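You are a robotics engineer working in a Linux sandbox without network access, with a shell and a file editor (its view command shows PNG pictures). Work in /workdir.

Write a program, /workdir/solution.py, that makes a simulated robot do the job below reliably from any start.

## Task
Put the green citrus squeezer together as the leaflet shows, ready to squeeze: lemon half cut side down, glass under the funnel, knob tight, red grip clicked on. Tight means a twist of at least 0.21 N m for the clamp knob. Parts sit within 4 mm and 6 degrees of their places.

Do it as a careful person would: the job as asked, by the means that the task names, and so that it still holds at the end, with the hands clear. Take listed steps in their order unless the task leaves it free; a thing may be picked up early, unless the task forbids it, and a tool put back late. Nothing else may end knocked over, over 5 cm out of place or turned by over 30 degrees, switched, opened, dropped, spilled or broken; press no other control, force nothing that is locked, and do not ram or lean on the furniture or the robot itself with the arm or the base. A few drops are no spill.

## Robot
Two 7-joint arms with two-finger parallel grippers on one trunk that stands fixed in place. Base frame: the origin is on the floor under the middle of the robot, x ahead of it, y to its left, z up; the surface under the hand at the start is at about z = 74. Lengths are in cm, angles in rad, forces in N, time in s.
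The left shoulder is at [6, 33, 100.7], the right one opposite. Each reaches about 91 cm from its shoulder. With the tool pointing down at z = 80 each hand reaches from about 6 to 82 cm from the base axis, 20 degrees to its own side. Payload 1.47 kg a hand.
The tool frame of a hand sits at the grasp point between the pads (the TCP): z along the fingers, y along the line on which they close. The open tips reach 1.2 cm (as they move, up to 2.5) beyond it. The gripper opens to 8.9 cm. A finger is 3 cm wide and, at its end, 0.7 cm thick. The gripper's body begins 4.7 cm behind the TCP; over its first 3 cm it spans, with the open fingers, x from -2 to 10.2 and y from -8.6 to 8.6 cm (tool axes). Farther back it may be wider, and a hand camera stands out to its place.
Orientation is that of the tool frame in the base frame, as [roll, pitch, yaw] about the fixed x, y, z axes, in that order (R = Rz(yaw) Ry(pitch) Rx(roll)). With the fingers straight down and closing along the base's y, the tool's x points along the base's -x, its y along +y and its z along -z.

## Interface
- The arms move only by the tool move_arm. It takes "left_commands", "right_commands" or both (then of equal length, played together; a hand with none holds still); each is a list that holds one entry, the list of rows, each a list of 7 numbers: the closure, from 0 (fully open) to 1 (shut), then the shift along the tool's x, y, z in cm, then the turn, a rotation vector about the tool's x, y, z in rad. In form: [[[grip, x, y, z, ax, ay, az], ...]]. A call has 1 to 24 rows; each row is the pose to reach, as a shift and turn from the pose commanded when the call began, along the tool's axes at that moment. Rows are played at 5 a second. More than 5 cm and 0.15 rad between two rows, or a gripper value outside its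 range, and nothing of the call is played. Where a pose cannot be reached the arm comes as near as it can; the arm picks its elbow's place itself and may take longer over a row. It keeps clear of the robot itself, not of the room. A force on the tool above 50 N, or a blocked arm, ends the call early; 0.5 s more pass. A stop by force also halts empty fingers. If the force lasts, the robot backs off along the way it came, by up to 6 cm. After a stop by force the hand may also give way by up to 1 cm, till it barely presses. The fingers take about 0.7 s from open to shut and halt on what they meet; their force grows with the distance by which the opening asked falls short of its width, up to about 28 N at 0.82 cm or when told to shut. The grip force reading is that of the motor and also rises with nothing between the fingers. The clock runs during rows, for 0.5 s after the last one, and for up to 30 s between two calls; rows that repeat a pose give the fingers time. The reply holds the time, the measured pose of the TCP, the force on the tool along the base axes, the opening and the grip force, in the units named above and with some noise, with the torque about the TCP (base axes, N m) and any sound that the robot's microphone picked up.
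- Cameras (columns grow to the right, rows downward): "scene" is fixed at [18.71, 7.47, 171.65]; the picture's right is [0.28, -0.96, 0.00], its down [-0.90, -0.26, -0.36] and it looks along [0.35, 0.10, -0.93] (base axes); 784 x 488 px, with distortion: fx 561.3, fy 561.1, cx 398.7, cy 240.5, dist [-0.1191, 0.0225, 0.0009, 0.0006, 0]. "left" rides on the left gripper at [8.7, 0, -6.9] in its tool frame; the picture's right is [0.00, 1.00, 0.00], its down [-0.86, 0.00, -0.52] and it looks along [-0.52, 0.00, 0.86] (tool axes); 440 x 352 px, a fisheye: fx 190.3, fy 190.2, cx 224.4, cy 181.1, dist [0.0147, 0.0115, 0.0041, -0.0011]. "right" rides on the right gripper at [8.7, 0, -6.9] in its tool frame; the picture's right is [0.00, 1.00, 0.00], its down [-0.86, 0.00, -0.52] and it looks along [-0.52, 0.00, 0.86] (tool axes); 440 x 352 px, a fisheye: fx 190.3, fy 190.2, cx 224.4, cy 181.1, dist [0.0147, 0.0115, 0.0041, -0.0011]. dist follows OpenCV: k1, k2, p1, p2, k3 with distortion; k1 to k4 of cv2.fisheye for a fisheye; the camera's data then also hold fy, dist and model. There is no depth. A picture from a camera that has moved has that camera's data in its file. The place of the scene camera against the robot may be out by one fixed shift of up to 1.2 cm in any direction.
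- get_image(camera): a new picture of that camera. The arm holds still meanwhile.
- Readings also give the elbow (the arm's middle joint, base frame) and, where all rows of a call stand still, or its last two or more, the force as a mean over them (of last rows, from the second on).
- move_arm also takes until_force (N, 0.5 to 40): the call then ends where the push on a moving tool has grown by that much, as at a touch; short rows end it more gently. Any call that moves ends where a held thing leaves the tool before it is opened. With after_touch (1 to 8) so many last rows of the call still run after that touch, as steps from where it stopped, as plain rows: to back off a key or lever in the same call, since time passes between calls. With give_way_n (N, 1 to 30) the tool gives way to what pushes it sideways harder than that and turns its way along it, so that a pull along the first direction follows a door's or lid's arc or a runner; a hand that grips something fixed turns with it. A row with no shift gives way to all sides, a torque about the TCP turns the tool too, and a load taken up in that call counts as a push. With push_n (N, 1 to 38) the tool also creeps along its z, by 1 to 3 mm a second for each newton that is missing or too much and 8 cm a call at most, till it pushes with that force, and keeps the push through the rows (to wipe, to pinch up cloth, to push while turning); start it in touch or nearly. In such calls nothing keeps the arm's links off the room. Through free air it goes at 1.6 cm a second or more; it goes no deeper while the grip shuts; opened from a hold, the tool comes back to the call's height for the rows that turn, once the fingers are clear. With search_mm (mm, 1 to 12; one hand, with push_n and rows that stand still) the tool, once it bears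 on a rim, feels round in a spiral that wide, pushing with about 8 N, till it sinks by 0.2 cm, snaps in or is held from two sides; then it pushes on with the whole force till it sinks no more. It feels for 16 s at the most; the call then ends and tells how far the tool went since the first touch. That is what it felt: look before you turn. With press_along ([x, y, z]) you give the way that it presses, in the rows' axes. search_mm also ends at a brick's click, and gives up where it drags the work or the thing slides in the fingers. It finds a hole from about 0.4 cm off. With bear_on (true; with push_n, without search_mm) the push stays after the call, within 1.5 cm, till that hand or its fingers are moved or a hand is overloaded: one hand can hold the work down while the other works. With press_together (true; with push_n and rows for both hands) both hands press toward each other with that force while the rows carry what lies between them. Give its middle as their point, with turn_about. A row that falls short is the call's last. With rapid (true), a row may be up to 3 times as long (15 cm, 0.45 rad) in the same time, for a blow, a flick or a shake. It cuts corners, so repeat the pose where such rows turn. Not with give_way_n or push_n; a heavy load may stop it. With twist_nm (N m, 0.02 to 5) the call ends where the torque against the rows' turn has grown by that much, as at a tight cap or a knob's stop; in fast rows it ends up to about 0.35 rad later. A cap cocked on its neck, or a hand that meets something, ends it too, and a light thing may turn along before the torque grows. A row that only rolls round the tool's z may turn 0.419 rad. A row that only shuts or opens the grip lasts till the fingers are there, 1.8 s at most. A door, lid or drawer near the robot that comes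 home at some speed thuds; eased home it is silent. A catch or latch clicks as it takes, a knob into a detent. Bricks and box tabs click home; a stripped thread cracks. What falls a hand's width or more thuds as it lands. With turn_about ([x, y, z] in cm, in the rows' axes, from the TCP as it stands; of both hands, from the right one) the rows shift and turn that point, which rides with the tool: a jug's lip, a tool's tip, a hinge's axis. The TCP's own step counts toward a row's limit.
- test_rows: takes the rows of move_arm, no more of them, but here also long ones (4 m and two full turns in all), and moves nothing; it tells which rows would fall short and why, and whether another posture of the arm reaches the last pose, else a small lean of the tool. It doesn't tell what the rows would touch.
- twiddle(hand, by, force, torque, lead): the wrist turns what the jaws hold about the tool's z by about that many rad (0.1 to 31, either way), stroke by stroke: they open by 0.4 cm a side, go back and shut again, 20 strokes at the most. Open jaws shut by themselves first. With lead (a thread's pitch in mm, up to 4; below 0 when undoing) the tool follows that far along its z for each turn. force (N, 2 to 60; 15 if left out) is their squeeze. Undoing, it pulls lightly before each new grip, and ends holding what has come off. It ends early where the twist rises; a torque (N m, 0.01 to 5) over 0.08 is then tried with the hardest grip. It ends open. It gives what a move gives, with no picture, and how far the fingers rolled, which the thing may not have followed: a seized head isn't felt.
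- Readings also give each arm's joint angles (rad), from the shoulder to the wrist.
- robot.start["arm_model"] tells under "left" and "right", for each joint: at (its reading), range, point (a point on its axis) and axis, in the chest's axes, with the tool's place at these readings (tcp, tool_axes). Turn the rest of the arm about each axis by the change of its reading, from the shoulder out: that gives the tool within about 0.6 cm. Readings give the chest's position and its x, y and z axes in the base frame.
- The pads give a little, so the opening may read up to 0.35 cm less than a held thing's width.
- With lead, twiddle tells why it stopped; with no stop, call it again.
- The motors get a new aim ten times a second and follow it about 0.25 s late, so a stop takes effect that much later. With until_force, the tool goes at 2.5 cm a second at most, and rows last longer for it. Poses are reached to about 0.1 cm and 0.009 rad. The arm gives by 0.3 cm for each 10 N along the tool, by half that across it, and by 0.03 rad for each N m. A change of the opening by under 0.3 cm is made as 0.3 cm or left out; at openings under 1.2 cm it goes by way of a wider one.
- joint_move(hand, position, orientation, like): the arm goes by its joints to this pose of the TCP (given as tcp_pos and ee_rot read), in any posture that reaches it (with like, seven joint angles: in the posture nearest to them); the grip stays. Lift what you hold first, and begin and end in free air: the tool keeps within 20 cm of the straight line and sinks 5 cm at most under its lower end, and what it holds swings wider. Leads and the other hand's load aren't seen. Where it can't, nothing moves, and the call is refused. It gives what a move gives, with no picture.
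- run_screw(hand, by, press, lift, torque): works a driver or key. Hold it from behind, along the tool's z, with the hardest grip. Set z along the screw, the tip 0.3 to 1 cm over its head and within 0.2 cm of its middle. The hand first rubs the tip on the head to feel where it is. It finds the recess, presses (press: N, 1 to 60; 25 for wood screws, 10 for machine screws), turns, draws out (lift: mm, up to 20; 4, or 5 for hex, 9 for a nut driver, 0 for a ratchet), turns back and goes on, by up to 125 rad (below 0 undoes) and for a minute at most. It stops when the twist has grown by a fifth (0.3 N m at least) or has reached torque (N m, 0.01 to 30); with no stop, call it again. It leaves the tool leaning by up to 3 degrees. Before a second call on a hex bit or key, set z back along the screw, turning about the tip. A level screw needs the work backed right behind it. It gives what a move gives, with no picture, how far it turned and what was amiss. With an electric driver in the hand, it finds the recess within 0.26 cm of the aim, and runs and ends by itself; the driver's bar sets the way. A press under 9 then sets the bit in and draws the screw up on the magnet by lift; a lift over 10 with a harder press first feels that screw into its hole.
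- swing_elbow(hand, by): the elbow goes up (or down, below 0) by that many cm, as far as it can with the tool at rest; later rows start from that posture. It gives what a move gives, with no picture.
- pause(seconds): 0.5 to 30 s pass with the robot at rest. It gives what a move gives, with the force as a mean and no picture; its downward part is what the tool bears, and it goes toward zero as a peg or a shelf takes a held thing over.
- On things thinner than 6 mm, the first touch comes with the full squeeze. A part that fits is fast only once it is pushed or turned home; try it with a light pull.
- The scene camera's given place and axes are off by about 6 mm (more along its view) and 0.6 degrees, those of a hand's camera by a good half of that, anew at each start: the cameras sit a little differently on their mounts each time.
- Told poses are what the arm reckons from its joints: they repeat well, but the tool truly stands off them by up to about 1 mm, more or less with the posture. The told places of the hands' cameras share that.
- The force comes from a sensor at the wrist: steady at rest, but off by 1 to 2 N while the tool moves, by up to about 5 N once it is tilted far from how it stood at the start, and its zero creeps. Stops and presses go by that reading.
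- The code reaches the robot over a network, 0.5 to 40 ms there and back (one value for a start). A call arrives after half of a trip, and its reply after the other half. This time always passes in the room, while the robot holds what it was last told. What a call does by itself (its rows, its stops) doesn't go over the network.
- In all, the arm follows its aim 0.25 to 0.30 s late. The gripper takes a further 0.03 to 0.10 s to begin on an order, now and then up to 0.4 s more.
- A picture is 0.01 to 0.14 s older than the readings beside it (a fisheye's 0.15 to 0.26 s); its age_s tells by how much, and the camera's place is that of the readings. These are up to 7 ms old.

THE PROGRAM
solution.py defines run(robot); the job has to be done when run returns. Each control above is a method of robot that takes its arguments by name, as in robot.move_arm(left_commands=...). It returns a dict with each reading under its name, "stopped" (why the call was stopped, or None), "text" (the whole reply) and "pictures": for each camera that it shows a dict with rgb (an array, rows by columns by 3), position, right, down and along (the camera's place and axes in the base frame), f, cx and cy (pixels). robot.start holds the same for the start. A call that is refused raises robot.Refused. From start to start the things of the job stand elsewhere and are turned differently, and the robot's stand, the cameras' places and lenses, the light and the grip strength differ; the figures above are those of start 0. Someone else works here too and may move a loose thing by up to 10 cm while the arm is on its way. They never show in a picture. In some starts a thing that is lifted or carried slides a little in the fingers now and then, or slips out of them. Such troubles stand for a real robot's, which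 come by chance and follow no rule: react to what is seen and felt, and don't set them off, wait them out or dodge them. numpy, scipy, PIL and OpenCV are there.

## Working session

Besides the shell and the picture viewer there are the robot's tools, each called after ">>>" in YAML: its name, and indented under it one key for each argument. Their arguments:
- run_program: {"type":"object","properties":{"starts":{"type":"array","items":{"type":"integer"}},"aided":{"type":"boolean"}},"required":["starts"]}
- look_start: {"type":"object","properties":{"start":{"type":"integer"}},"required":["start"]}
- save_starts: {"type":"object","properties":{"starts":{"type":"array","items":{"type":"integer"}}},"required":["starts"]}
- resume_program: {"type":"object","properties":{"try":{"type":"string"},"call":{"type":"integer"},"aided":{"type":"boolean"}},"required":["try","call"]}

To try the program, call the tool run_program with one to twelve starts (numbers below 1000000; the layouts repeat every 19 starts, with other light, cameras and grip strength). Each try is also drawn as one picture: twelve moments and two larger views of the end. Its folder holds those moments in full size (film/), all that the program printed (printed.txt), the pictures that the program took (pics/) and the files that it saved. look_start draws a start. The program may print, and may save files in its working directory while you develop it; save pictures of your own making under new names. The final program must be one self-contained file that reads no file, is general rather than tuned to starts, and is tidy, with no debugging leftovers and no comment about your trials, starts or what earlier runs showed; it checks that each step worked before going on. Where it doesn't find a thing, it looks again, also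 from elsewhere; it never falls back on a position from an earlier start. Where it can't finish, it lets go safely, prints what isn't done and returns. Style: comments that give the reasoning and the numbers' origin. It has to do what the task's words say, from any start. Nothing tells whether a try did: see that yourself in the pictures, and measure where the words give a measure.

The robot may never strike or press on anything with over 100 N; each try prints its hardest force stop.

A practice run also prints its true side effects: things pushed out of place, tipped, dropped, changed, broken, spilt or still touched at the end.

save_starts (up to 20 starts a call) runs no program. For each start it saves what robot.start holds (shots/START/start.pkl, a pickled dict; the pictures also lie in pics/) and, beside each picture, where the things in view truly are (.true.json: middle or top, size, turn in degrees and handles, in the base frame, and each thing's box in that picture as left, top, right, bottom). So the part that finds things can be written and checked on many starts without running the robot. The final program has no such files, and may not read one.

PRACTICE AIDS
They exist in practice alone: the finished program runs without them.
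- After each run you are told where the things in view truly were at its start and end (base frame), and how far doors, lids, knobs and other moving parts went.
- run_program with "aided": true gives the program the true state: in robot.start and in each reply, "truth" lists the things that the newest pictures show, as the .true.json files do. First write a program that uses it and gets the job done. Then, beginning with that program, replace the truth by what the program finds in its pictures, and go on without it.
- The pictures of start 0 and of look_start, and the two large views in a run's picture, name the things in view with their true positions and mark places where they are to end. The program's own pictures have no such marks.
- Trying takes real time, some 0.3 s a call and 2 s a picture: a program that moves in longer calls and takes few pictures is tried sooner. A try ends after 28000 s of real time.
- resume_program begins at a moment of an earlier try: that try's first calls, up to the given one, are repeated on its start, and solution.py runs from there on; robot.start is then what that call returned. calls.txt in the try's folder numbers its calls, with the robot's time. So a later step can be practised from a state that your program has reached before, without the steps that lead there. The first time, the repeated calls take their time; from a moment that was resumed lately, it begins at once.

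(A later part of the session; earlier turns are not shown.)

```bash
cd /workdir && cat src/90_job.py
```

```text
# ---------------------------------------------------------------- the job

PITCH = 0.125  # of the stud's thread
ENOUGH, TIGHT = 0.27, 0.33  # N m: the task's 0.21 plus the thread's own friction, and that plus the sensor's noise
KNOB_OPENING = 4.3  # half a cm clear of its corners
CUPS = ("dish", "glass", "funnel", "strainer", "lemon")  # these sit loosely, and can be taken out again
PRESSES = pinches(0, GRIP_LENGTH, (0, 40, 55, 70))  # shut fingers on the top of the red grip
Way = namedtuple("Way", "cost hand grasp turn wider")  # turn leaves the part as it is; wider adds to the opening


class Slipped(Moved):
    """A part has left the fingers."""


class Job(Watcher):
    def __init__(self, robot):
        super().__init__(robot)
        self.grasp = self.first_seen = None  # how the carried part is held, and how its hand's camera saw that
        self.wary = self.strained = 0  # how many more small steps the knob gets, and how many it has resisted
        self.tight = False
        self.reseated, self.unconfirmed = [], []

    # ---- taking a part

    def seat_costs(self, step, hand, holds, gap):
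        room = self.room(hand, step.part, parked=True)
        stops = [step.stops(turn, hold) for hold in holds for turn in step.turns]
        costs = ease(self.arms[hand], self.rest[hand], stops, room, gap + 1).reshape(len(holds), -1)
        if step.part.kind == "knob":  # the hand should go 240 degrees round it before a joint nears its end
            costs += [0.5 * np.maximum(16 - run_lengths(row < 1.2), 0) for row in costs]
        return costs

    def seatable(self, step):
        """For each hand and grasp, the cost of getting the part from there onto its seat."""
        grasps = GRASPS[step.part.kind]
        return {hand: self.seat_costs(step, hand, [g.at for g in grasps], grasps[0].width).min(1).clip(max=DETOUR)
                for hand in HANDS}

    def ways_to_take(self, part, at, costs):
        """The ways to take the part at this pose, the easiest first; costs are those of going on to its seat."""
        ways, turns = [], pick_turns(part.kind, at)
        cupped = part.kind == "lemon" and at[2, 3] > TABLE + 8  # its low grasps would then shut on the strainer
        for hand in HANDS:
            room = self.room(hand, part, parked=True)
            for grasp, cost in zip(GRASPS[part.kind], costs[hand]):
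                if grasp.up @ at[2, :3] > 0.9 and cupped == (grasp in OVER_RIM):
                    stops = [pick_stops(at @ turn @ grasp.at) for turn, _ in turns]
                    total = ease(self.arms[hand], self.rest[hand], stops, room, grasp.opening)
                    total += cost + grasp.cost + np.array([wider for _, wider in turns])
                    ways += [Way(total[i], hand, grasp, *turns[i]) for i in cheapest(total, 2)]
        return sorted(ways, key=lambda way: way.cost)

    def fetch(self, step, attempt):
        """Take the part so that it can go onto its seat; where no grasp does for both, put it down better first.

        So that a failure isn't just repeated, every third attempt goes to the other hand, and later ones skip ways.
        """
        part, costs, skip = step.part, self.seatable(step), attempt // 3 * 2
        for _ in range(4):
            ways = self.ways_to_take(part, part.pose, costs)
            direct = [way for way in ways if way.cost < DETOUR]
            direct.sort(key=lambda way: attempt % 3 == 2 and way.hand == ways[0].hand)
            if self.pick(part, (direct[skip:] + direct[:skip])[:8] + ways[len(direct):][:8]).cost < DETOUR:
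                return
            self.set_down(part, costs)
        raise NoWay(f"the {part.kind} can't be taken so that it goes onto its seat")

    def reach_for(self, part, ways):
        """Bring a hand over the part by the first of the ways that has a path; returns that way."""
        for way in ways:
            goal = part.pose @ way.turn @ way.grasp.at
            opening = way.grasp.opening + way.wider
            self.park(other(way.hand))
            try:
                self.travel(way.hand, [backed(goal, HOVER)], lambda hover: straight(hover, goal), opening)
                return way
            except NoWay:
                continue
        raise NoWay(f"no hand gets at the {part.kind}")

    def check_part(self, part, picture):
        """Measure the part once more from just above it: someone may have moved it meanwhile."""
        kept = part.pose
        if part.kind == "rod":
            view = TopView(picture)
            poses = [spun("rod", kept, a) for a in np.arange(-4, 5) * 0.025]
            score, part.pose = max((likeness("rod", at, [view], 1) for at in poses), key=lambda r: r[0])
        else:
            score = measure(on_table(part, 0.3, 0.05), [picture], self.things)
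        self.note("hover", part.kind, score, (inv(kept) @ part.pose))
        if score < 0.4 * CLEARNESS[part.kind]:
            part.pose = kept
            raise Moved([part])
        if part.kind in ("grip", *FLOORS) and part.middle[2] < TABLE + 1.6 and face(part, [picture], self.things):
            raise Stuck(f"the {part.kind} lies the other way round")

    def pick(self, part, ways):
        """Take the part off its rest; returns the way that was used."""
        way = _, hand, grasp, turn, _ = self.reach_for(part, ways)
        picture, hover = self.snap(hand), self.tool(hand)
        self.check_part(part, picture)
        self.check_loose(picture, part)
        goal = part.pose @ turn @ grasp.at
        self.line(hand, backed(goal, HOVER - 1))
        if self.feel(hand, goal[:3, 3] - self.tool(hand)[:3, 3], force=6) > 0.4:
            self.line(hand, hover, 1.2)
            raise Blocked([part])
        self.line(hand, goal)
        if not self.close_on(hand, part, grasp):
            gap = self.gap(hand)
            self.jaws(hand, grasp.opening)
            self.line(hand, hover, 1.2)
            self.wrong_width(part, gap)
        # The jaws have centred the part between them; across that it stayed where it was measured.
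        lift = 6 if part.middle[2] > TABLE + 8 else 4  # the funnel's spout has to clear the bracket
        held = inv(self.tool(hand)) @ part.pose @ turn
        part.pose, part.carrier, self.grasp = shifted(held, -(held @ grasp.at)[1, 3] * EY), hand, grasp
        self.stand_still(hand)
        self.first_seen = self.seen_in_hand(part, part.pose, self.snap(hand), (0.1, 0.05, 0.1, 0.01, 0.02, 0.01))
        self.carry(hand, lift * EZ)
        self.check_hold(part, self.snap(hand))
        return way

    def close_on(self, hand, part, grasp):
        """Shut the jaws on the part; returns whether they then hold something of its width."""
        if part.kind == "lemon":
            self.close_gently(hand, grasp.width)
        else:
            self.jaws(hand, 0)
        self.note("closed", part.kind, self.gap(hand), self.reading(hand, "gripper_force"))
        tolerance = 0.17 if part.kind == "dish" else 0.3  # the strainer is 0.3 cm wider
        return abs(self.gap(hand) - grasp.width) < tolerance and self.reading(hand, "gripper_force") > 2

    def close_gently(self, hand, width):
        """Close on the lemon by the jaws' least step, each worth 7 N: it is soft, and a full grip may shoot it out."""
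        for step in range(5):
            self.jaws(hand, width + 0.29 - 0.32 * step)
            self.stand_still(hand)
            if self.reading(hand, "gripper_force") > 8:
                break

    def wrong_width(self, part, gap):
        """The jaws tell what pictures may confuse: the rod's two ends, and dish from strainer."""
        twin = next((t for t in self.things if t.kind == "strainer" and t not in self.fitted), None)
        if part.kind == "rod" and 1.3 < gap < 1.9:
            part.pose = spun("rod", part.pose, np.pi)
        elif part.kind == "dish" and twin and abs(gap - GRASPS["strainer"][0].width) < 0.12:
            part.pose, twin.pose = twin.pose, part.pose
        else:
            raise Moved([part])
        raise Stuck(f"the {part.kind} isn't as it looked")

    # ---- holding it

    def seen_in_hand(self, part, near, picture, doubt):
        """The part as the hand's own camera sees it; the doubt's z is down the pads and its y is their axis."""
        ghost, up = Thing(part.kind, near, part.carrier), picture.tools[part.carrier][2]
        pivot = pose((0, 0, 1.5), EY * np.arctan2(-up[0], -up[2]))
        measure(Unknown(ghost, doubt, pivot), [picture], [t for t in self.things if t is not part])
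        return ghost

    def check_hold(self, part, picture):
        """Follow a part that has slid or swung between the pads.

        One camera misjudges a part a little, but always alike, so only the change since it was taken counts;
        and only where the old outline has lost its edges, as a slide of 2 mm makes it.
        """
        seen = self.seen_in_hand(part, self.first_seen.pose, picture, (0.03, 0.01, 0.35, 0.003, 0.06, 0.003))
        others = [t for t in self.things if t is not part]
        before, now = (np.prod(support(ghost, [picture], others)) for ghost in (self.first_seen, seen))
        self.note("hold", before, now, seen.pose @ inv(self.first_seen.pose), seen.middle - self.first_seen.middle)
        if before < 0.6 * now:
            self.note("SLID")
            part.pose, self.first_seen = seen.pose @ inv(self.first_seen.pose) @ part.pose, seen

    def play(self, hand, poses, opening=None, **options):
        """Every move also checks that the hand still has its part."""
        stopped, part = super().play(hand, poses, opening, **options), self.load(hand)
        if part and (self.gap(hand) < self.grasp.width - 0.55 or self.reading(hand, "gripper_force") < 0.5):
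            self.let_go(hand)
            raise Slipped([part])
        return stopped

    def carry(self, hand, way):
        self.line(hand, shifted(self.tool(hand), way), 1.2, rest=2)

    def let_go(self, hand):
        part = self.load(hand)
        part.pose, part.carrier = self.tool(hand) @ part.pose, None
        self.jaws(hand, self.grasp.width + 1.2)

    def back_off(self, hand):
        self.line(hand, backed(self.tool(hand), RETREAT), 1.2, rest=2)

    def free_places(self, part):
        """Places on the table with room for the part and the fingers, those in easy reach and close by first."""
        radius, here = part.shape.ball[1], self.tool(part.carrier)[:3, 3]
        points = GRID[::8, ::8][grown(self.top, -radius - 1)[::8, ::8]]
        skin = np.vstack([apply(t.pose, t.shape.skin)[:, :2] for t in self.things if t is not part])
        clear = np.minimum(cKDTree(skin).query(points[:, :2])[0] - radius, 7)
        cost = 0.1 * np.linalg.norm(points - here, axis=1) + 0.2 * np.abs(points[:, 0] - 52) - clear
        places = []
        for i in np.argsort(cost):
            if clear[i] > 2 and len(places) < 8 and all(np.linalg.norm(points[i] - p) > 5 for p in places):
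                places.append(points[i])
        return places

    def places_to_put(self, part, costs):
        """Costs, tool poses and the part's poses afterwards; the costs include taking it again, if those are given."""
        hand, places, found = part.carrier, self.free_places(part), []
        room = self.room(hand, parked=True)
        for put, lies in puttings(part.kind):
            centred = pose(-apply(lies, part.shape.ball[0]) * (1, 1, 0))
            frames = [yawed(k * np.pi / 6, place) @ centred for place in places for k in range(12)]
            tools = [frame @ put @ inv(part.pose) for frame in frames]
            cost = ease(self.arms[hand], self.rest[hand], list(map(pick_stops, tools)), room, self.grasp.opening)
            cost += 0.02 * np.arange(len(frames)) + 3 * put[2, 3]
            for i in cheapest(cost, 30):
                ways = self.ways_to_take(part, frames[i] @ lies, costs) if costs else []
                again = ways[0].cost if ways else 3 * DETOUR * bool(costs)
                found.append((cost[i] + again, tools[i], frames[i] @ lies))
                if sum(total < DETOUR for total, _, _ in found) > 2:
                    return found
        return found

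    def set_down(self, part, costs=None):
        """Put the carried part on the table: where it is easiest to take for its seat, if those costs are given."""
        hand, places = part.carrier, sorted(self.places_to_put(part, costs), key=lambda place: place[0])[:4]
        goals = [shifted(tool, 2.5 * EZ) for _, tool, _ in places]
        goal = self.travel(hand, goals, lambda over: in_and_out(over, -2.5 * EZ))
        self.feel(hand, -4.5 * EZ, 1.7)
        self.let_go(hand)
        self.back_off(hand)
        part.pose = next(lies for over, (_, _, lies) in zip(goals, places) if over is goal)

    # ---- fitting it

    def insert(self, step):
        """Carry the part over its seat, look at both, and feel it down; returns how it is turned on the seat."""
        part, hand = step.part, step.part.carrier
        cost = self.seat_costs(step, hand, [inv(part.pose)], self.grasp.width)[0]
        turns = [step.turns[i] for i in cheapest(cost, 3)]
        goals = [step.tool_at(step.lead + 1.5, turn, inv(part.pose)) for turn in turns]
        down = (step.short + 0.3 - step.lead - 1.5) * step.seat[:3, 2]
        goal = self.travel(hand, goals, lambda over: in_and_out(over, down))
        turn = next(turn for turn, over in zip(turns, goals) if over is goal)
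        picture = self.snap(hand)
        self.check_hold(part, picture)
        self.check_stand(picture)
        self.settle(hand, step.tool_at(step.lead + 0.6, turn, inv(part.pose)))
        if not (self.ease_in if part.kind in ("dish", "strainer") else self.lower)(step, hand):
            self.carry(hand, (step.lead + 1.5 - self.height(step)) * step.seat[:3, 2])
            raise Stuck(f"the {part.kind} doesn't go home")
        return turn

    def height(self, step):
        """How far the carried part is above its seat."""
        return (inv(step.seat) @ self.tool(step.part.carrier) @ step.part.pose)[2, 3]

    def lower(self, step, hand):
        """Feel the part down to its seat; where it bears on a rim or binds before that, feel round and push."""
        axis, past = step.seat[:3, 2], 0.0 if step.part.kind == "lemon" else 0.45
        for attempt in range(6):
            before = self.height(step)
            if attempt:
                self.jolted = True
                along = -self.tool(hand)[:3, :3].T @ axis
                self.play(hand, [self.tool(hand)], push_n=6, search_mm=4, press_along=along.tolist())
                self.note("searched", inv(step.seat) @ self.tool(hand) @ step.part.pose, self.reply["text"][:0])
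            if self.height(step) > step.short + 0.3:
                self.feel(hand, (step.short - past - self.height(step)) * axis, past + 0.3)
            self.note("lowered", self.height(step), self.reading(hand, "contact_force"))
            if self.height(step) < step.short + 0.35 or (attempt > 1 and self.height(step) > before - 0.5):
< truncated lines 276-295 >
...- unloaded > 1.0
            self.note("eased", inv(step.seat) @ self.tool(hand) @ step.part.pose, self.reading(hand, "contact_force")[2] - unloaded, self.torque(hand, foot) - idle)
            if self.height(step) < (0.25 if bears else 0.05):
                return True
            way = 0.05 * axis - 0.1 * unit(np.cross(EZ, self.torque(hand, foot) - idle)) if bears else -0.13 * axis
        return False

    # ---- the knob

    def twist(self, hand):
        """The torque against tightening, about the stud."""
        return self.torque(hand, self.stand.pose[:3, 3])[2]

    def arc(self, hand, middle, angle):
        """Poses that take the tool round the upright through middle; above 0 is clockwise, down the thread."""
        count, tool = max(1, int(np.ceil(abs(angle) / 0.135))), self.tool(hand)
        return [shifted(turned_about(tool, middle, -EZ * a), -EZ * PITCH * max(a, 0) / (2 * np.pi))
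                for a in np.arange(1, count + 1) * angle / count]

    def free_arc(self, hand, knob, middle, direction):
        """How far the tool can go round that way before a joint ends or the hand meets the head."""
        arc = self.arc(hand, middle, direction * 4.05)
        arm, room, Q, free = self.arms[hand], self.room(hand, knob), self.joints(hand)[None], 0.0
        for at in arc:
            Q, error = arm.track(Q, at[None], 4)
            if error[0] > 0.08 or arm.room(Q)[0] < 0.1 or room.clearance(*arm.balls(Q, KNOB_OPENING))[0] < 0.05:
                break
            free += 4.05 / len(arc)
        return free

    def stroke(self, hand, knob):
        """Take the knob and turn it as far as the wrist goes; returns the angle, and whether the knob seems tight.

        The hand bears down with 3 to 6 N, which starts the thread and keeps the stand from rocking and turning along.
        The stop by twist overshoots and turns back, so it only serves to tell that the knob has come down: from there
        it goes by 0.08 rad (0.07 N m) at a time, and the twist is read at rest.
        """
        idle, unloaded, middle = self.twist(hand), self.reading(hand, "contact_force")[2], knob.pose[:3, 3]
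        self.jaws(hand, 0)
        start, room, turned = self.tool(hand), self.free_arc(hand, knob, middle, 1), 0.0
        for _ in range(80):
            if room - turned < 0.1:
                break
            light = self.reading(hand, "contact_force")[2] - unloaded < 4 and self.tool(hand)[2, 3] > start[2, 3] - 0.2
            angle = 0.08 if self.wary else room - turned
            rows = [shifted(at, -0.1 * light * EZ) for at in self.arc(hand, middle, angle)]
            if self.wary:
                self.play(hand, rows)
            elif self.play(hand, rows, twist_nm=0.12):
                self.wary = 8
            self.stand_still(hand)
            turned, twist = wrap(-yaw_of(self.tool(hand) @ inv(start)) - room / 2) + room / 2, self.twist(hand) - idle
            self.wary, self.strained = 8 if twist > 0.1 else max(self.wary - 1, 0), self.strained + (twist > ENOUGH)
            self.note("   twist", turned, twist, self.gap(hand), self.wary, self.reading(hand, "contact_force"))
            if twist > TIGHT or (twist > ENOUGH and self.strained > 4):
                return turned, True
        return turned, False

    def swing_back(self, hand, knob):
        """Take the open jaws back by whole flats, and centre them on the knob as the views from both ends show it.

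        The stand creeps by a mm or so with each stroke; a hand that kept its old circle would rock it ever more.
        """
        pictures = [self.snap(hand)]
        back = np.floor(self.free_arc(hand, knob, knob.pose[:3, 3], -1) / (np.pi / 4)) * np.pi / 4
        if back:
            rows = self.arc(hand, knob.pose[:3, 3], -back)
            self.play(hand, rows + rows[-1:] * 2)
            pictures.append(self.snap(hand))
        seen = Thing("knob", yawed(yaw_of(self.tool(hand) @ inv(self.grasp.at)), knob.pose[:3, 3]))
        doubt = Unknown(seen, (0.15, 0.15, 0.07, 0, 0, 0.08))
        score = measure(doubt, pictures, [t for t in self.things if t is not knob])
        self.note("knob", back, score, doubt.x[[0, 1, 2, 5]], seen.pose[2, 3] - TABLE - SHOULDER, self.reading(hand, "contact_force"), self.true(seen))
        if score < 0.3:
            raise Moved([self.stand])
        self.move_stand(shifted(self.stand.pose, doubt.x[:3] * (1, 1, 0)))
        knob.pose, self.jolted = seen.pose, True
        self.line(hand, knob.pose @ self.grasp.at, rest=2)

    def screw(self, hand, knob):
        """Turn the knob down in strokes; the stud has about six turns of thread, so ten are too many."""
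        self.wary = self.strained = turned = 0
        self.stand_still(hand)
        while turned < 63 and not self.tight:
            self.swing_back(hand, knob)
            angle, tight = self.stroke(hand, knob)
            twist, turned = self.twist(hand), turned + (angle if angle > 0.3 else 10)  # it mustn't go on for ever
            self.jaws(hand, KNOB_OPENING)
            self.stand_still(hand)
            lowest = self.stand.pose[2, 3] + SHOULDER - 0.05
            knob.pose[2, 3] = max(knob.pose[2, 3] - PITCH * angle / (2 * np.pi), lowest)
            self.note("   opened", turned, twist - self.twist(hand))
            # It is the knob that resists if the twist goes with the grip, and it is tight only when it is down.
            down = knob.pose[2, 3] < TABLE + SHOULDER + 0.35
            self.tight = tight and down and twist - self.twist(hand) > ENOUGH - 0.03

    def tighten(self, attempt):
        """The first attempt finds the fingers still round the knob."""
        knob = self.fitted[-1]
        hand = min(HANDS, key=lambda h: np.linalg.norm(self.tool(h)[:3, 3] - knob.middle))
        if attempt:
            self.search_stand()
            costs = self.seatable(Step(knob, self.stand, pose(SHOULDER * EZ)))
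            _, hand, self.grasp, turn, _ = self.reach_for(knob, self.ways_to_take(knob, knob.pose, costs)[:8])
            self.feel(hand, (knob.pose @ turn @ self.grasp.at)[:3, 3] - self.tool(hand)[:3, 3])
        try:
            self.screw(hand, knob)
        finally:
            self.jaws(hand, KNOB_OPENING)
            self.back_off(hand)
        if not self.tight:
            raise Stuck("the knob doesn't get tight")

    # ---- the red grip

    def click(self, grip):
        """Press the red grip home with the shut fingers, 2 mm (under 7 N) at a time, until it is heard to snap."""
        axis = grip.pose[:3, 2]
        for hand in sorted(HANDS, key=lambda h: np.linalg.norm(self.tool(h)[:3, 3] - grip.middle)):
            poses = [shifted(grip.pose @ turn @ press.at, 2 * axis) for press in PRESSES for turn in ROUND]
            cost = ease(self.arms[hand], self.rest[hand], [[at, shifted(at, -2.5 * axis)] for at in poses],
                        self.room(hand, grip, parked=True), 0)
            cost += 0.5 * np.array([np.linalg.norm(rotvec((inv(self.tool(hand)) @ at)[:3, :3])) for at in poses])
            goals = [poses[i] for i in cheapest(cost, 4)]
            if goals:
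                break
        self.park(other(hand))
        self.travel(hand, goals, opening=0)
        idle = self.reading(hand, "contact_force")
        self.feel(hand, -3.5 * axis, force=3)
        for _ in range(30):
            push = (self.reading(hand, "contact_force") - idle) @ axis
            self.note("press", push, inv(grip.pose) @ self.tool(hand), self.sounds)
            if self.clicked or push > 42:
                break
            self.line(hand, shifted(self.tool(hand), -0.2 * axis), rest=1)
        self.line(hand, shifted(self.tool(hand), 3 * axis), 1)
        if not self.clicked:
            raise Stuck("the grip hasn't clicked")

    @property
    def clicked(self):
        return any("snap" in sound or "click" in sound for sound in self.sounds)

    # ---- checking it

    def seen_on_seat(self, part, pictures):
        """The fitted part as the pictures have it, their support for that, and its shift and lean from its place."""
        seen, sunk = Thing(part.kind, part.pose), part.kind in ("dish", "funnel", "strainer")
        lean = 0.07 if sunk else 0.01  # only these can jam askew
        doubt = Unknown(seen, (0.25, 0.25, 0.12, lean, lean, 0.04))
        score = measure(doubt, pictures, [t for t in self.things if t is not part])
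        strict = 1.4 if part.kind in ("glass", "lemon") else 1.0  # these have 5 mm of play, and nothing centres them
        shift, lean = np.linalg.norm(doubt.x[:3] * (strict, strict, 1)), angle_between(seen.pose[:3, 2], EZ) * sunk
        self.note("seated", len(pictures), score, doubt.x[:3], np.degrees(lean))
        return seen, score, shift, lean

    def check_seated(self, part, pictures):
        """Look at the part on its seat: in the pictures at hand, and from two sides more where they leave a doubt."""
        _, score, shift, lean = self.seen_on_seat(part, pictures)
        if score > 0.42 and shift < 0.3 and lean < 0.075 and part.kind not in ("strainer", "lemon"):
            return
        seen, score, shift, lean = self.seen_on_seat(part, pictures + self.inspect(part))
        if score < 0.4 * CLEARNESS[part.kind]:
            self.fitted.remove(part)
            if self.search([part]) or not pictures:
                raise Stuck(f"the {part.kind} has fallen off")
            self.fitted.append(part)  # it is nowhere else, and the hand felt it go home
            self.things.append(part)
        elif part.kind not in CUPS or (shift < 0.36 and lean < 0.09):
            return  # the limits are 4 mm and 6 degrees; the bracket itself droops by 2
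        elif self.reseated.count(part) < 2:
            self.fitted.remove(part)
            self.reseated.append(part)
            part.pose = seen.pose
            raise Stuck(f"the {part.kind} sits askew")
        self.unconfirmed.append(part.kind)

    def measure_host(self, host):
        """Funnel, head and rod have play in their seats: measure them as they have come to sit."""
        sigma = dict(funnel=(0.15, 0.15, 0.1, 0.025, 0.025, 0), head=(0.1, 0.1, 0.05, 0.01, 0.01, 0.06),
                     rod=(0.1, 0.1, 0.1, 0.04, 0.04, 0.3))[host.kind]
        seen, pictures = Thing(host.kind, host.pose), self.inspect(host)
        score = measure(Unknown(seen, sigma, host.pose.copy()), pictures, [t for t in self.things if t is not host])
        self.note("host", host.kind, len(pictures), score, inv(host.pose) @ seen.pose)
        if pictures and score < 0.3:
            self.search_stand()
        elif pictures:
            host.pose = seen.pose

    # ---- step by step

    def next_step(self):
        """The leaflet's next step, with the part of its kind that is in hand or else nearest to the stand."""
        kind, host, place = STEPS[len(self.fitted)]
        if not any(t.kind == kind for t in self.loose):
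            if self.vain_searches > 3 or not self.search([Thing(kind, self.stand.pose)]):
                raise Stuck(f"the {kind} is nowhere to be seen")
        part = min((t for t in self.loose if t.kind == kind),
                   key=lambda t: (t.carrier is None, np.linalg.norm(t.middle - self.stand.middle)))
        return Step(part, next(t for t in [self.stand] + self.fitted if t.kind == host), place)

    def mount(self, step, attempt):
        part = step.part
        if self.jolted:
            self.search_stand()
        if part.carrier is None:
            if step.host is not self.stand:
                self.measure_host(step.host)
            self.fetch(step, attempt)
        hand, self.sounds = part.carrier, []
        turn = self.insert(step)
        self.let_go(hand)
        self.fitted.append(part)
        if part.kind != "knob":
            part.pose = step.seat @ turn
            self.back_off(hand)
            self.check_seated(part, [self.snap(hand)])

    def recover(self, trouble):
        """Make the state known again before a step is tried anew."""
        if isinstance(trouble, Slipped) or (isinstance(trouble, Moved) and trouble.things[0] in self.reseated):
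            step = self.next_step()
            if np.linalg.norm((step.part.pose - step.seat)[:2, 3]) < 2 and step.part.kind != "knob":
                step.part.pose = step.seat  # it may well have fallen into place, or never have left it
                self.fitted.append(step.part)
                return self.check_seated(step.part, [])
        if isinstance(trouble, Moved):
            self.search(trouble.things)
            if isinstance(trouble, Blocked):
                self.see_clutter([*self.closer_views([trouble.things[0].middle], 30), *self.overviews()])
        elif not isinstance(trouble, Nudged):
            for part in [t for t in self.loose if t.carrier]:
                self.set_down(part, self.seatable(self.next_step()))

    def insist(self, action, attempts=8):
        """Try an action, given the attempt's number, until it works."""
        trouble = None
        for attempt in range(attempts):
            try:
                if trouble:
                    self.recover(trouble)
                return action(attempt)
            except Stuck as error:
                trouble = error
                self.note("TROUBLE", str(error), self.reply["stopped"], self.sounds)
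        raise trouble

    def advance(self):
        done = len(self.fitted)
        self.insist(lambda attempt: len(self.fitted) > done or self.mount(self.next_step(), attempt))
        if self.fitted[-1].kind == "knob":
            self.insist(self.tighten, 3)
        elif self.fitted[-1].kind == "grip":
            self.insist(lambda _: self.clicked or self.click(self.fitted[-1]), 3)

    def assemble(self):
        self.survey()
        while len(self.fitted) < len(STEPS):
            self.advance()

    def withdraw(self):
        """Put down what a hand still holds, and take both hands away."""
        for hand in sorted(HANDS, key=lambda h: self.tool(h)[2, 3]):
            try:
                if self.load(hand):
                    self.set_down(self.load(hand))
                self.park(hand)
            except Stuck:
                if self.load(hand):
                    self.feel(hand, (TABLE - self.tool(hand)[2, 3]) * EZ)
                    self.let_go(hand)
                self.rise()

    def undone(self):
        left = [f"{kind} not fitted" for kind, _, _ in STEPS[len(self.fitted):]]
        left += ["knob not tight"] * (not self.tight) + ["grip not clicked on"] * (len(left) > 0 or not self.clicked)
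        return left + [f"{kind} not seen to sit right" for kind in self.unconfirmed]


def run(robot):
    job = Job(robot)
    for stage in (job.assemble, job.withdraw):
        try:
            stage()
        except Exception as trouble:  # whatever went wrong, the hands still have to let go and leave
            print(f"Stopped: {trouble}.")
    print("Not done: " + ", ".join(job.undone()) if job.undone() else "The squeezer is ready.")
```

```bash
cd /workdir && cat src/85_watcher.py src/80_mover.py
```

```text
# ---------------------------------------------------------------- keeping track

class Moved(Stuck):
    """Things aren't where they were thought to be."""

    def __init__(self, things):
        super().__init__(" and ".join(f"the {t.kind}" for t in things) + " not where expected")
        self.things = things


class Blocked(Moved):
    """The way down to a part has ended on something, which may be the part or another thing."""


class Nudged(Stuck):
    """The stand is a few mm from where it was measured."""


class Watcher(Mover):
    """Finds the things of the job and keeps track of them."""

    def __init__(self, robot):
        super().__init__(robot)
        self.stand = self.others = self.top = None
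        self.fitted = []
        self.jolted = False  # the stand may have been nudged since it was measured
        self.vain_searches = 0  # after each, the views are taken from elsewhere

    def snap(self, name):
        picture = super().snap(name)
        picture.loads = [Thing(t.kind, t.pose, t.carrier) for t in self.things if t.carrier]
        return picture

    def overviews(self, turn=0.0):
        """Four views from above all that stands on the table; between them they show the arms' whole reach."""
        for hand, (x, y, azimuth) in product(HANDS, ((52, 32, -0.7), (56, 6, -1.0))):
            target = np.array([x, y * side(hand), TABLE])
            for picture in self.look(hand, target, 41, self.radial(hand, target) + (azimuth + turn) * side(hand), 0):
                yield TopView(picture)

    def hand_for(self, point):
        """The hand on that side, unless it is full."""
        hand = HANDS[int(point[1] < 5)]
        return other(hand) if self.load(hand) else hand

    def closer_views(self, points, distance=23, turn=0.0):
        """Two views of each group of these points."""
        points = np.array(points)
        while len(points):
            near = np.linalg.norm(points[:, None, :2] - points[:, :2], axis=2) < 15
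            group = near[near.sum(1).argmax()]
            target = np.r_[(points[group].min(0) + points[group].max(0))[:2] / 2, TABLE + 1]
            points, hand = points[~group], self.hand_for(target)
            for azimuth in (0.5 + turn, 1.8 + turn):
                for picture in self.look(hand, target, distance, self.radial(hand, target) + azimuth * side(hand), 0):
                    yield TopView(picture)

    def survey(self):
        """Find stand and leaflet from above, learn on the stand how the cameras sit, then find the parts."""
        for hand in HANDS:
            self.line(hand, shifted(self.tool(hand), max(0, CLEAR_HEIGHT + 4 - self.tool(hand)[2, 3]) * EZ))
        for turn in (0.0, 0.0, 1.6, -1.2):
            try:
                overviews, closer = self.find_landmarks(turn), self.learn_mounts()
                views = [TopView(view.picture) for view in overviews] + closer  # laid out anew with the true mounts
                break
            except Stuck:
                self.note("TROUBLE", "survey")
                self.rise()
        else:
            raise Stuck("the stand wasn't found")
        for leaflet in (t for t in self.things if t.kind == "leaflet"):
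            measure(on_table(leaflet, 0.7, 0.02), [v.picture for v in views], [self.stand])
        self.things += self.find([kind for kind, _, _ in STEPS], views)
        self.see_clutter(views)
        self.top = table_top(views)

    def rise(self, height=CLEAR_HEIGHT):
        """Take the hands up, feeling their way, as what stands near them isn't known."""
        for hand in HANDS:
            tool = self.tool(hand)
            if tool[2, 3] < height - 1:
                self.feel(hand, (height - tool[2, 3]) * unit(EZ - 0.3 * tool[:3, 2]), force=6)

    def find_landmarks(self, turn):
        unseen = Shape(1, 3).block(rectangle(30, 100, -50, 70), 0, 25, weight=0)
        self.things = [Thing("other", pose((0, 0, TABLE)), shape=unseen)]
        for hand in HANDS:
            self.park(hand, afresh=True)
        views = list(self.overviews(turn))
        self.stand, leaflet = views and find_stand(views), views and find_leaflet(views)
        if not self.stand or not leaflet:
            raise Stuck("stand and leaflet aren't both in sight")
        for view in views:
            self.expect_stand(view.picture)
        self.things, self.others = [self.stand, leaflet], None
        self.wall = leaflet.pose[0, 3] + 17  # its strut needs that much table behind it
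        self.see_clutter(views)
        return views

    def expect_stand(self, picture):
        """Before the mounts are known a picture may show the stand 1.5 cm off; beyond that it has been moved."""
        stand = Thing("stand", self.stand.pose)
        if measure(on_table(stand, 0.8, 0.04), [picture], []) < 0.3 and support(stand, [picture], [])[1] > 60:
            raise Moved([self.stand])

    @property
    def known(self):
        return [t for t in self.things if t is not self.others]

    def see_clutter(self, views):
        self.things, self.others = self.known, clutter(views, self.known)
        self.things.append(self.others)

    def learn_mounts(self):
        """Each camera looks at the stand from four sides."""
        pictures, target = [], apply(self.stand.pose, (2.5, 0, 9))
        for hand, (azimuth, tilt) in product(HANDS[::-1], ((-1.5, 0), (-0.5, 0.5), (0.5, 0.1), (1.5, 0.5))):
            for picture in self.look(hand, target, 25, self.radial(hand, target) + azimuth * side(hand), tilt, 2.5):
                self.expect_stand(picture)
                pictures.append(picture)
        for camera in self.cameras.values():
            camera.fix = np.eye(4)
        calibrate([on_table(self.stand, 1, 0.05)] + [open_fingers(hand) for hand in HANDS], pictures, [self.stand],
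                  list(self.cameras.values()), 0.6)
        agreeing = [p.camera.name for p in pictures if support(self.stand, [p], [])[0] > 0.42]
        self.note("calibrated", np.array([support(self.stand, [p], [])[0] for p in pictures]))
        if len(agreeing) < len(pictures) or min(map(agreeing.count, HANDS)) < 2:
            raise Stuck("the views of the stand don't agree")
        return [TopView(picture) for picture in pictures]

    def find(self, kinds, views, dropped=False):
        """Find parts in the views; go closer where they show a find dimly, or a spot that may be a missing part."""
        def dim(place):
            return max(view.worth(place, view.seen) for view in views) < 4.5

        sure, left, visited = [], list(kinds), [np.zeros(3)]
        for _ in range(4):
            scores = find_parts(left, views, self.known + sure, dropped)
            found, places = sure + list(scores), [part.middle for part in scores]
            if len(found) < len(kinds):
                places += [spot.middle for spot in spots(views, self.known + found) if spot.radius < 12]
            places = [p for p in places if dim(p) and np.linalg.norm(p - visited, axis=1).min() > 6]
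            if not places:
                break
            for part in (part for part, score in scores.items() if score > 0.4 and not dim(part.middle)):
                sure.append(part)
                left.remove(part.kind)
            views += self.closer_views(places)
            visited += places
        for part in found:
            if part.kind == "grip" or (part.kind == "knob" and dropped):
                face(part, [v.picture for v in views], self.known + found)
        return found

    def search(self, lost):
        """Find things anew: round where they were, then all over the table, then once more from other sides.

        What isn't found is kept as clutter only; returns whether all were found.
        """
        if self.stand in lost:
            self.search_stand(nearby=False)
        self.rise(TABLE + 14)  # the fingers then pass over the head, the tallest part, wherever it now stands
        lost, flat = [t for t in lost if t is not self.stand], [t for t in lost if t.kind in FLOORS]
        self.things = [t for t in self.things if t not in lost]
        places, views, turn = [t.middle for t in lost], [], wrap(0.6 * self.vain_searches, 2.2)
        for more in (self.closer_views(places, 30, turn), self.overviews(turn),
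                     self.closer_views(places, 25, turn - 1.6), self.overviews(turn + 1.6)):
            views += more if lost else ()
            for found in self.find([t.kind for t in lost], views, dropped=True) if lost and views else ():
                alike = [t for t in lost if t.kind == found.kind]
                thing = min(alike, key=lambda t: np.linalg.norm(t.middle - found.middle))
                thing.pose = found.pose
                lost.remove(thing)
                self.things.append(thing)
                heaps = self.others.shape
                apart = np.linalg.norm((heaps.skin - thing.middle)[:, :2], axis=1)
                heaps.skin = heaps.skin[apart > thing.shape.ball[1] + 1]
        if lost and views:
            self.vain_searches += 1
            self.see_clutter(views)
        for part in (t for t in flat if t not in lost):
            face(part, self.inspect(part), self.things)
            self.note("faced", part.pose)
        return not lost

    def search_stand(self, nearby=True):
        """Measure the stand anew: from three sides where it stood, or else from high above."""
        if nearby:
            seen = self.built()
            pictures, doubt = self.inspect(self.stand, 25, (-1.2, 0, 1.2)), on_table(seen, 0.4, 0.04)
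            score = measure(doubt, pictures, self.loose)
            self.note("restand", len(pictures), score, doubt.x[[0, 1, 5]])
            if score > 0.5:
                return self.move_stand(seen.pose)
        self.rise()
        reach = Shape(1, 2).lathe([(11, 0), (11, 24)], weight=0)  # all that the column may now stand in
        self.things.append(Thing("other", self.stand.pose, shape=reach))
        try:
            for turn in (0.0, -1.6, 1.2):
                stand = find_stand(list(self.closer_views([self.stand.middle], 41, turn)), self.built().shape)
                if stand:
                    self.move_stand(stand.pose)
                    self.jolted = True
                    return
        finally:
            self.things.pop()
        raise Stuck("the stand is nowhere to be seen")

    def built(self):
        """The stand with what the fitted parts hide of it."""
        parts = [(t.shape, inv(self.stand.pose) @ t.pose) for t in self.fitted]
        return Thing("stand", self.stand.pose, shape=self.stand.shape.covered_by(parts))

    @property
    def loose(self):
        return [t for t in self.known if t is not self.stand and t not in self.fitted]

    def move_stand(self, to):
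        change, self.jolted = to @ inv(self.stand.pose), False
        for thing in [self.stand] + self.fitted:
            thing.pose = change @ thing.pose

    def check_stand(self, picture):
        """One picture measures the stand to about 2 mm: enough to tell that it has been moved or nudged."""
        seen = Thing("stand", self.stand.pose)
        doubt = Unknown(seen, (0.3, 0.3, 0.02, 0, 0, 0.03), pose(seen.pose[:3, 3]))
        others = [t for t in self.things if t is not self.stand]
        score, (before, outline) = measure(doubt, [picture], others), support(self.stand, [picture], others)
        self.note("stand", before, score, outline, doubt.x[[0, 1, 5]])
        if outline > 60 and score < 0.35:
            raise Moved([self.stand])
        if outline > 60 and before < 0.6 * score and np.linalg.norm(doubt.x * (1, 1, 0, 0, 0, 6)) > 0.25:
            self.jolted = True
            raise Nudged("the stand has been nudged")

    def check_loose(self, picture, but):
        """Anything loose near the hand that the picture should show, and doesn't, may now stand in its way.

        In its place even the polished rod has 30 % of its outline on edges; chance gives an empty place up to 20 %.
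        """
        gone = []
        for thing in self.loose + [self.stand]:
            if np.linalg.norm((thing.middle - but.middle)[:2]) < 22 and thing is not but and thing.kind != "leaflet":
                score, outline = support(thing, [picture], self.things, 1.5)
                self.note("  near", thing.kind, score, outline)
                gone += [thing] * bool(outline > 40 and score < 0.29)
        if gone:
            raise Moved(gone)

    def note(self, *what):
        pass

    def inspect(self, thing, distance=20, azimuths=(-0.8, 0.8)):
        """Pictures of a thing from several sides, taken by the hand that is free and nearer."""
        target = thing.middle
        hands = sorted(HANDS, key=lambda h: (bool(self.load(h)), np.linalg.norm(self.tool(h)[:3, 3] - target)))
        pictures = []
        for hand, azimuth in product(hands, azimuths):
            if len(pictures) < len(azimuths):
                pictures += self.look(hand, target, distance, self.radial(hand, target) + azimuth * side(hand), 0.5)
        return pictures


# ---------------------------------------------------------------- getting about

def view_pose(target, distance, azimuth, tilt):
    """The tool pose whose camera sees the target 9 degrees above the picture's middle, clear of the fingers."""
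    R = pointing(azimuth, tilt)
    along = R @ CAMERA_MOUNT[:3, :3] @ unit([0, -0.16, 1])
    return pose(target - along * distance - R @ CAMERA_MOUNT[:3, 3], R)


REST = np.array([0, -0.26, 0, 2.04, 0, 1.35, 0])  # elbow up, fingers down: the arms' posture at the start
CLEAR_HEIGHT = TABLE + 30  # a TCP this high passes over stand and leaflet


class Mover(Body):
    """Moves the hands round what is known to stand on the table."""

    def __init__(self, robot):
        super().__init__(robot)
        self.things = []
        self.wall = 92.0  # the nearest that the room's wall is taken to be until the leaflet has been found
        self.parks = {h: [pose((36, 50 * side(h), TABLE + 34), pointing(a * side(h), 0)) for a in (-1, 2, -2, 3)]
                      for h in HANDS}
        self.rest = {h: self.arms[h].solve(self.parks[h][0][None], REST)[0][0] for h in HANDS}

    def load(self, hand):
        return next((t for t in self.things if t.carrier == hand), None)

    def room(self, hand, without=None, parked=False):
        """The obstacles for one arm, with the other one where it is or where it parks."""
        points = [apply(t.pose, t.shape.skin) for t in self.things if t is not without and t.carrier is None]
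        arm = self.arms[other(hand)].whole(self.rest[other(hand)], 8) if parked else self.whole_arm(other(hand))
        return Room(np.vstack([np.zeros((1, 3))] + points), self.wall, arm, self.arms[hand].shoulder)

    def route_to(self, hand, goal, tail, room, gap):
        return plan_route(self.arms[hand], self.joints(hand), self.tool(hand), goal, room, gap, self.load(hand), tail)

    def drive(self, hand, path, room, opening=None, rest=0):
        """Play a planned path, at half speed where the hand is near a thing or low enough to meet an unseen one."""
        arm, gap, load = self.arms[hand], self.gap(hand), self.load(hand)
        joints, _, clear = follow(arm, self.joints(hand)[None], [path], room, gap, load)
        middles, radii, _ = arm.balls(joints[0], gap, load)
        slow = (clear[0] < 2.5) | ((middles[..., 2] - radii).min(1) < TABLE + 10)
        rows = [T for a, b, gently in zip([self.tool(hand)] + path, path, slow)
                for T in straight(a, b, 1.6 if gently else 4, 0.08 if gently else 0.14)]
        return self.play(hand, rows + rows[-1:] * rest, opening)

    def travel(self, hand, goals, tail=lambda goal: (), opening=None, rest=2):
        """Go to the first of the goals to which a way is found, if need be by way of the parking place."""
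        gap = max(self.gap(hand), opening or 0)
        for detour in (True,) if bent_back(self.joints(hand)) and not self.load(hand) else (False, True):
            if detour:
                self.park(hand, afresh=True)
            room = self.room(hand)
            for goal in goals:
                path = self.route_to(hand, goal, tail(goal), room, gap)
                if path is not None:
                    if self.drive(hand, path, room, opening, rest):
                        self.give_way(hand)
                        raise Stuck(f"the {hand} hand met something on its way")
                    return goal
        raise NoWay(f"no way for the {hand} hand")

    def give_way(self, hand):
        """After an unforeseen touch: 3 cm along the push, and upward."""
        force = self.reading(hand, "contact_force")
        self.line(hand, shifted(self.tool(hand), 2 * unit(force) * (np.linalg.norm(force) > 4) + EZ), 0.8)

    def parked(self, hand):
        return np.linalg.norm(self.tool(hand)[:3, 3] - self.parks[hand][0][:3, 3]) < 1.5

    def park(self, hand, afresh=False):
        """Take a hand out of the other's way; afresh also undoes what the elbow has drifted."""
        for _ in range(6):
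            bent = bent_back(self.joints(hand))
            if self.parked(hand) and not bent:
                break
            room = self.room(hand)
            paths = (self.route_to(hand, goal, (), room, self.gap(hand)) for goal in self.parks[hand])
            path = (bent and self.unbending(hand, room)) or next(filter(None, paths), None)
            if path is None:
                self.feel(hand, 3 * EZ - 3 * self.tool(hand)[:3, 2])  # out of the corner that it is in
            elif self.drive(hand, path, room):
                self.give_way(hand)
        if not self.parked(hand):
            raise Stuck(f"the {hand} hand can't leave the table")
        if np.abs(self.joints(hand) - self.rest[hand])[:6].max() > (0.3 if afresh else 0.7):
            goal = self.parks[hand][0]
            try:
                self.do("joint_move", hand=hand, position=goal[:3, 3].tolist(), like=self.rest[hand].tolist(),
                        orientation=Rotation.from_matrix(goal[:3, :3]).as_euler("xyz").tolist())
            except NoWay:
                self.note("REFUSED", self.joints(hand))
                pass  # the posture that the arm has will do

    def unbending(self, hand, room):
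        """A path to the parking place for a wrist that is bent back: right through its straight posture, then round.

        Where that would meet something, some of the upper joints go to their rest first.
        """
        arm, here, rest = self.arms[hand], self.joints(hand), self.rest[hand]
        for first in ([1, 3], [], [1], [0, 1, 2, 3]):
            via = np.where(np.isin(range(7), first), rest, here)
            stops = [here, via, np.r_[via[:5], 0.8, via[6]], rest]
            way = [np.linspace(a, b, 2 + int(np.linalg.norm(b - a) / 0.08))[1:] for a, b in zip(stops, stops[1:])]
            path = list(arm.forward(np.vstack(way))[2])
            joints, _, clear = follow(arm, here[None], [path], room, self.gap(hand), self.load(hand))
            if clear.min() > np.clip(clear[0, 0] - 0.1, 1, 2) and not bent_back(joints[0, -1]):
                return path
        return None

    def radial(self, hand, point):
        x, y = np.asarray(point)[:2] - self.arms[hand].shoulder[:2]
        return np.arctan2(y, x)

    def views(self, hand, target, distance, azimuth, tilt, margin=2.0):
        """Poses for a look at the target that the arm can take, the nearest to the wished one first."""
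        arm, room = self.arms[hand], self.room(hand, parked=True)
        options = np.array(list(product((0, 4, 9), np.arange(-6, 7) * 0.25, (0, -0.2, 0.2, -0.4, 0.4))))
        poses = np.array([view_pose(target, distance + d, azimuth + a, tilt + t) for d, a, t in options])
        Q, error = arm.solve(poses, self.rest[hand])
        cost = np.abs(options) @ (0.15, 1.5, 2) + 2 * (1 - np.minimum(arm.room(Q) / 0.5, 1)) ** 2
        good = np.flatnonzero((error < 0.1) & (arm.room(Q) > 0.15))
        if len(good):
            good = good[room.clearance(*arm.balls(Q[good], FULL_GAP, self.load(hand))) > margin]
        return list(poses[good[np.argsort(cost[good])][:4]])

    def look(self, hand, target, distance, azimuth, tilt, margin=2.0):
        """A picture of the target from about there, in a list; none where the arm can't get there."""
        goals = self.views(hand, target, distance, azimuth, tilt, margin)
        if not goals:
            return []
        self.park(other(hand))
        try:
            self.travel(hand, goals)
        except Stuck:
            return []
        return [self.snap(hand)]
```

```bash
cd /workdir && ls runs | tail -40 | tr '\n' ' '; for r in runs/059_*; do echo $r $(grep "== state 8" $r/notes.txt); done; cat dev/mkcups.sh; sed -n 270,300p src/90_job.py
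```

```text
055_start100 056_start106 056_start107 056_start108 056_start109 056_start110 056_start111 057_start112 057_start113 057_start114 057_start115 057_start116 057_start117 058_start115 059_start118 059_start119 059_start120 059_start121 059_start122 059_start123 060_start119 061_start124 061_start125 061_start126 061_start127 061_start128 061_start129 062_start120 063_start120 064_start120 065_start120 066_start112 067_start122 068_start130 068_start131 068_start132 068_start133 068_start134 068_start135 069_start133 runs/059_start118 309 p75 716 == state 8 call 309 cpu 56
runs/059_start119 348 p87 826 == state 8 call 348 cpu 70
runs/059_start120 288 p65 611 == state 8 call 288 cpu 56
runs/059_start121 307 p74 742 == state 8 call 307 cpu 69
runs/059_start122 277 p65 634 == state 8 call 277 cpu 50
runs/059_start123 295 p71 679 == state 8 call 295 cpu 60
#!/bin/bash
cat > /workdir/solution.py <<EOT
import os
os.environ['OMP_NUM_THREADS']=os.environ['OPENBLAS_NUM_THREADS']='1'
import sys; sys.path.insert(0,'/workdir/dev')
from drv import *
def run(robot):
    look=Dev.seen_on_seat
    def seen(s,part,pictures):
        a,b,c,d=look(s,part,pictures)
        return a,b,(0.5 if part.kind in '$4' and part not in s.reseated else c),d
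    Dev.seen_on_seat=seen
    go(robot,'/workdir/runs/$1/state_$2.pkl',$3)
EOT
                self.play(hand, [self.tool(hand)], push_n=6, search_mm=4, press_along=along.tolist())
                self.note("searched", inv(step.seat) @ self.tool(hand) @ step.part.pose, self.reply["text"][:0])
            if self.height(step) > step.short + 0.3:
                self.feel(hand, (step.short - past - self.height(step)) * axis, past + 0.3)
            self.note("lowered", self.height(step), self.reading(hand, "contact_force"))
            if self.height(step) < step.short + 0.35 or (attempt > 1 and self.height(step) > before - 0.5):
                break
        return self.height(step) < step.short + 0.35

    def torque(self, hand, about):
        """The torque on the tool about a point, in N m."""
        lever = (self.tool(hand)[:3, 3] - about) / 100
        return self.reading(hand, "moment") + np.cross(lever, self.reading(hand, "contact_force"))

    def ease_in(self, step, hand):
        """Dish and strainer have 1 to 2 mm of play, and swing between the pads when one side bears on the seat's rim.

        So they go down by about 1 mm at a time, and where they bear, the torque tells which way to shift them.
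        """
        self.stand_still(hand)
        foot, axis = step.seat[:3, 3] + step.lead * EZ, step.seat[:3, 2]
        idle, unloaded = self.torque(hand, foot), self.reading(hand, "contact_force")[2]
        way = (step.lead - self.height(step)) * axis
        for _ in range(24):
            self.line(hand, shifted(self.tool(hand), way), rest=2)
            bears = self.reading(hand, "contact_force")[2] - unloaded > 1.0
            self.note("eased", inv(step.seat) @ self.tool(hand) @ step.part.pose, self.reading(hand, "contact_force")[2] - unloaded, self.torque(hand, foot) - idle)
            if self.height(step) < (0.25 if bears else 0.05):
                return True
            way = 0.05 * axis - 0.1 * unit(np.cross(EZ, self.torque(hand, foot) - idle)) if bears else -0.13 * axis
        return False
```

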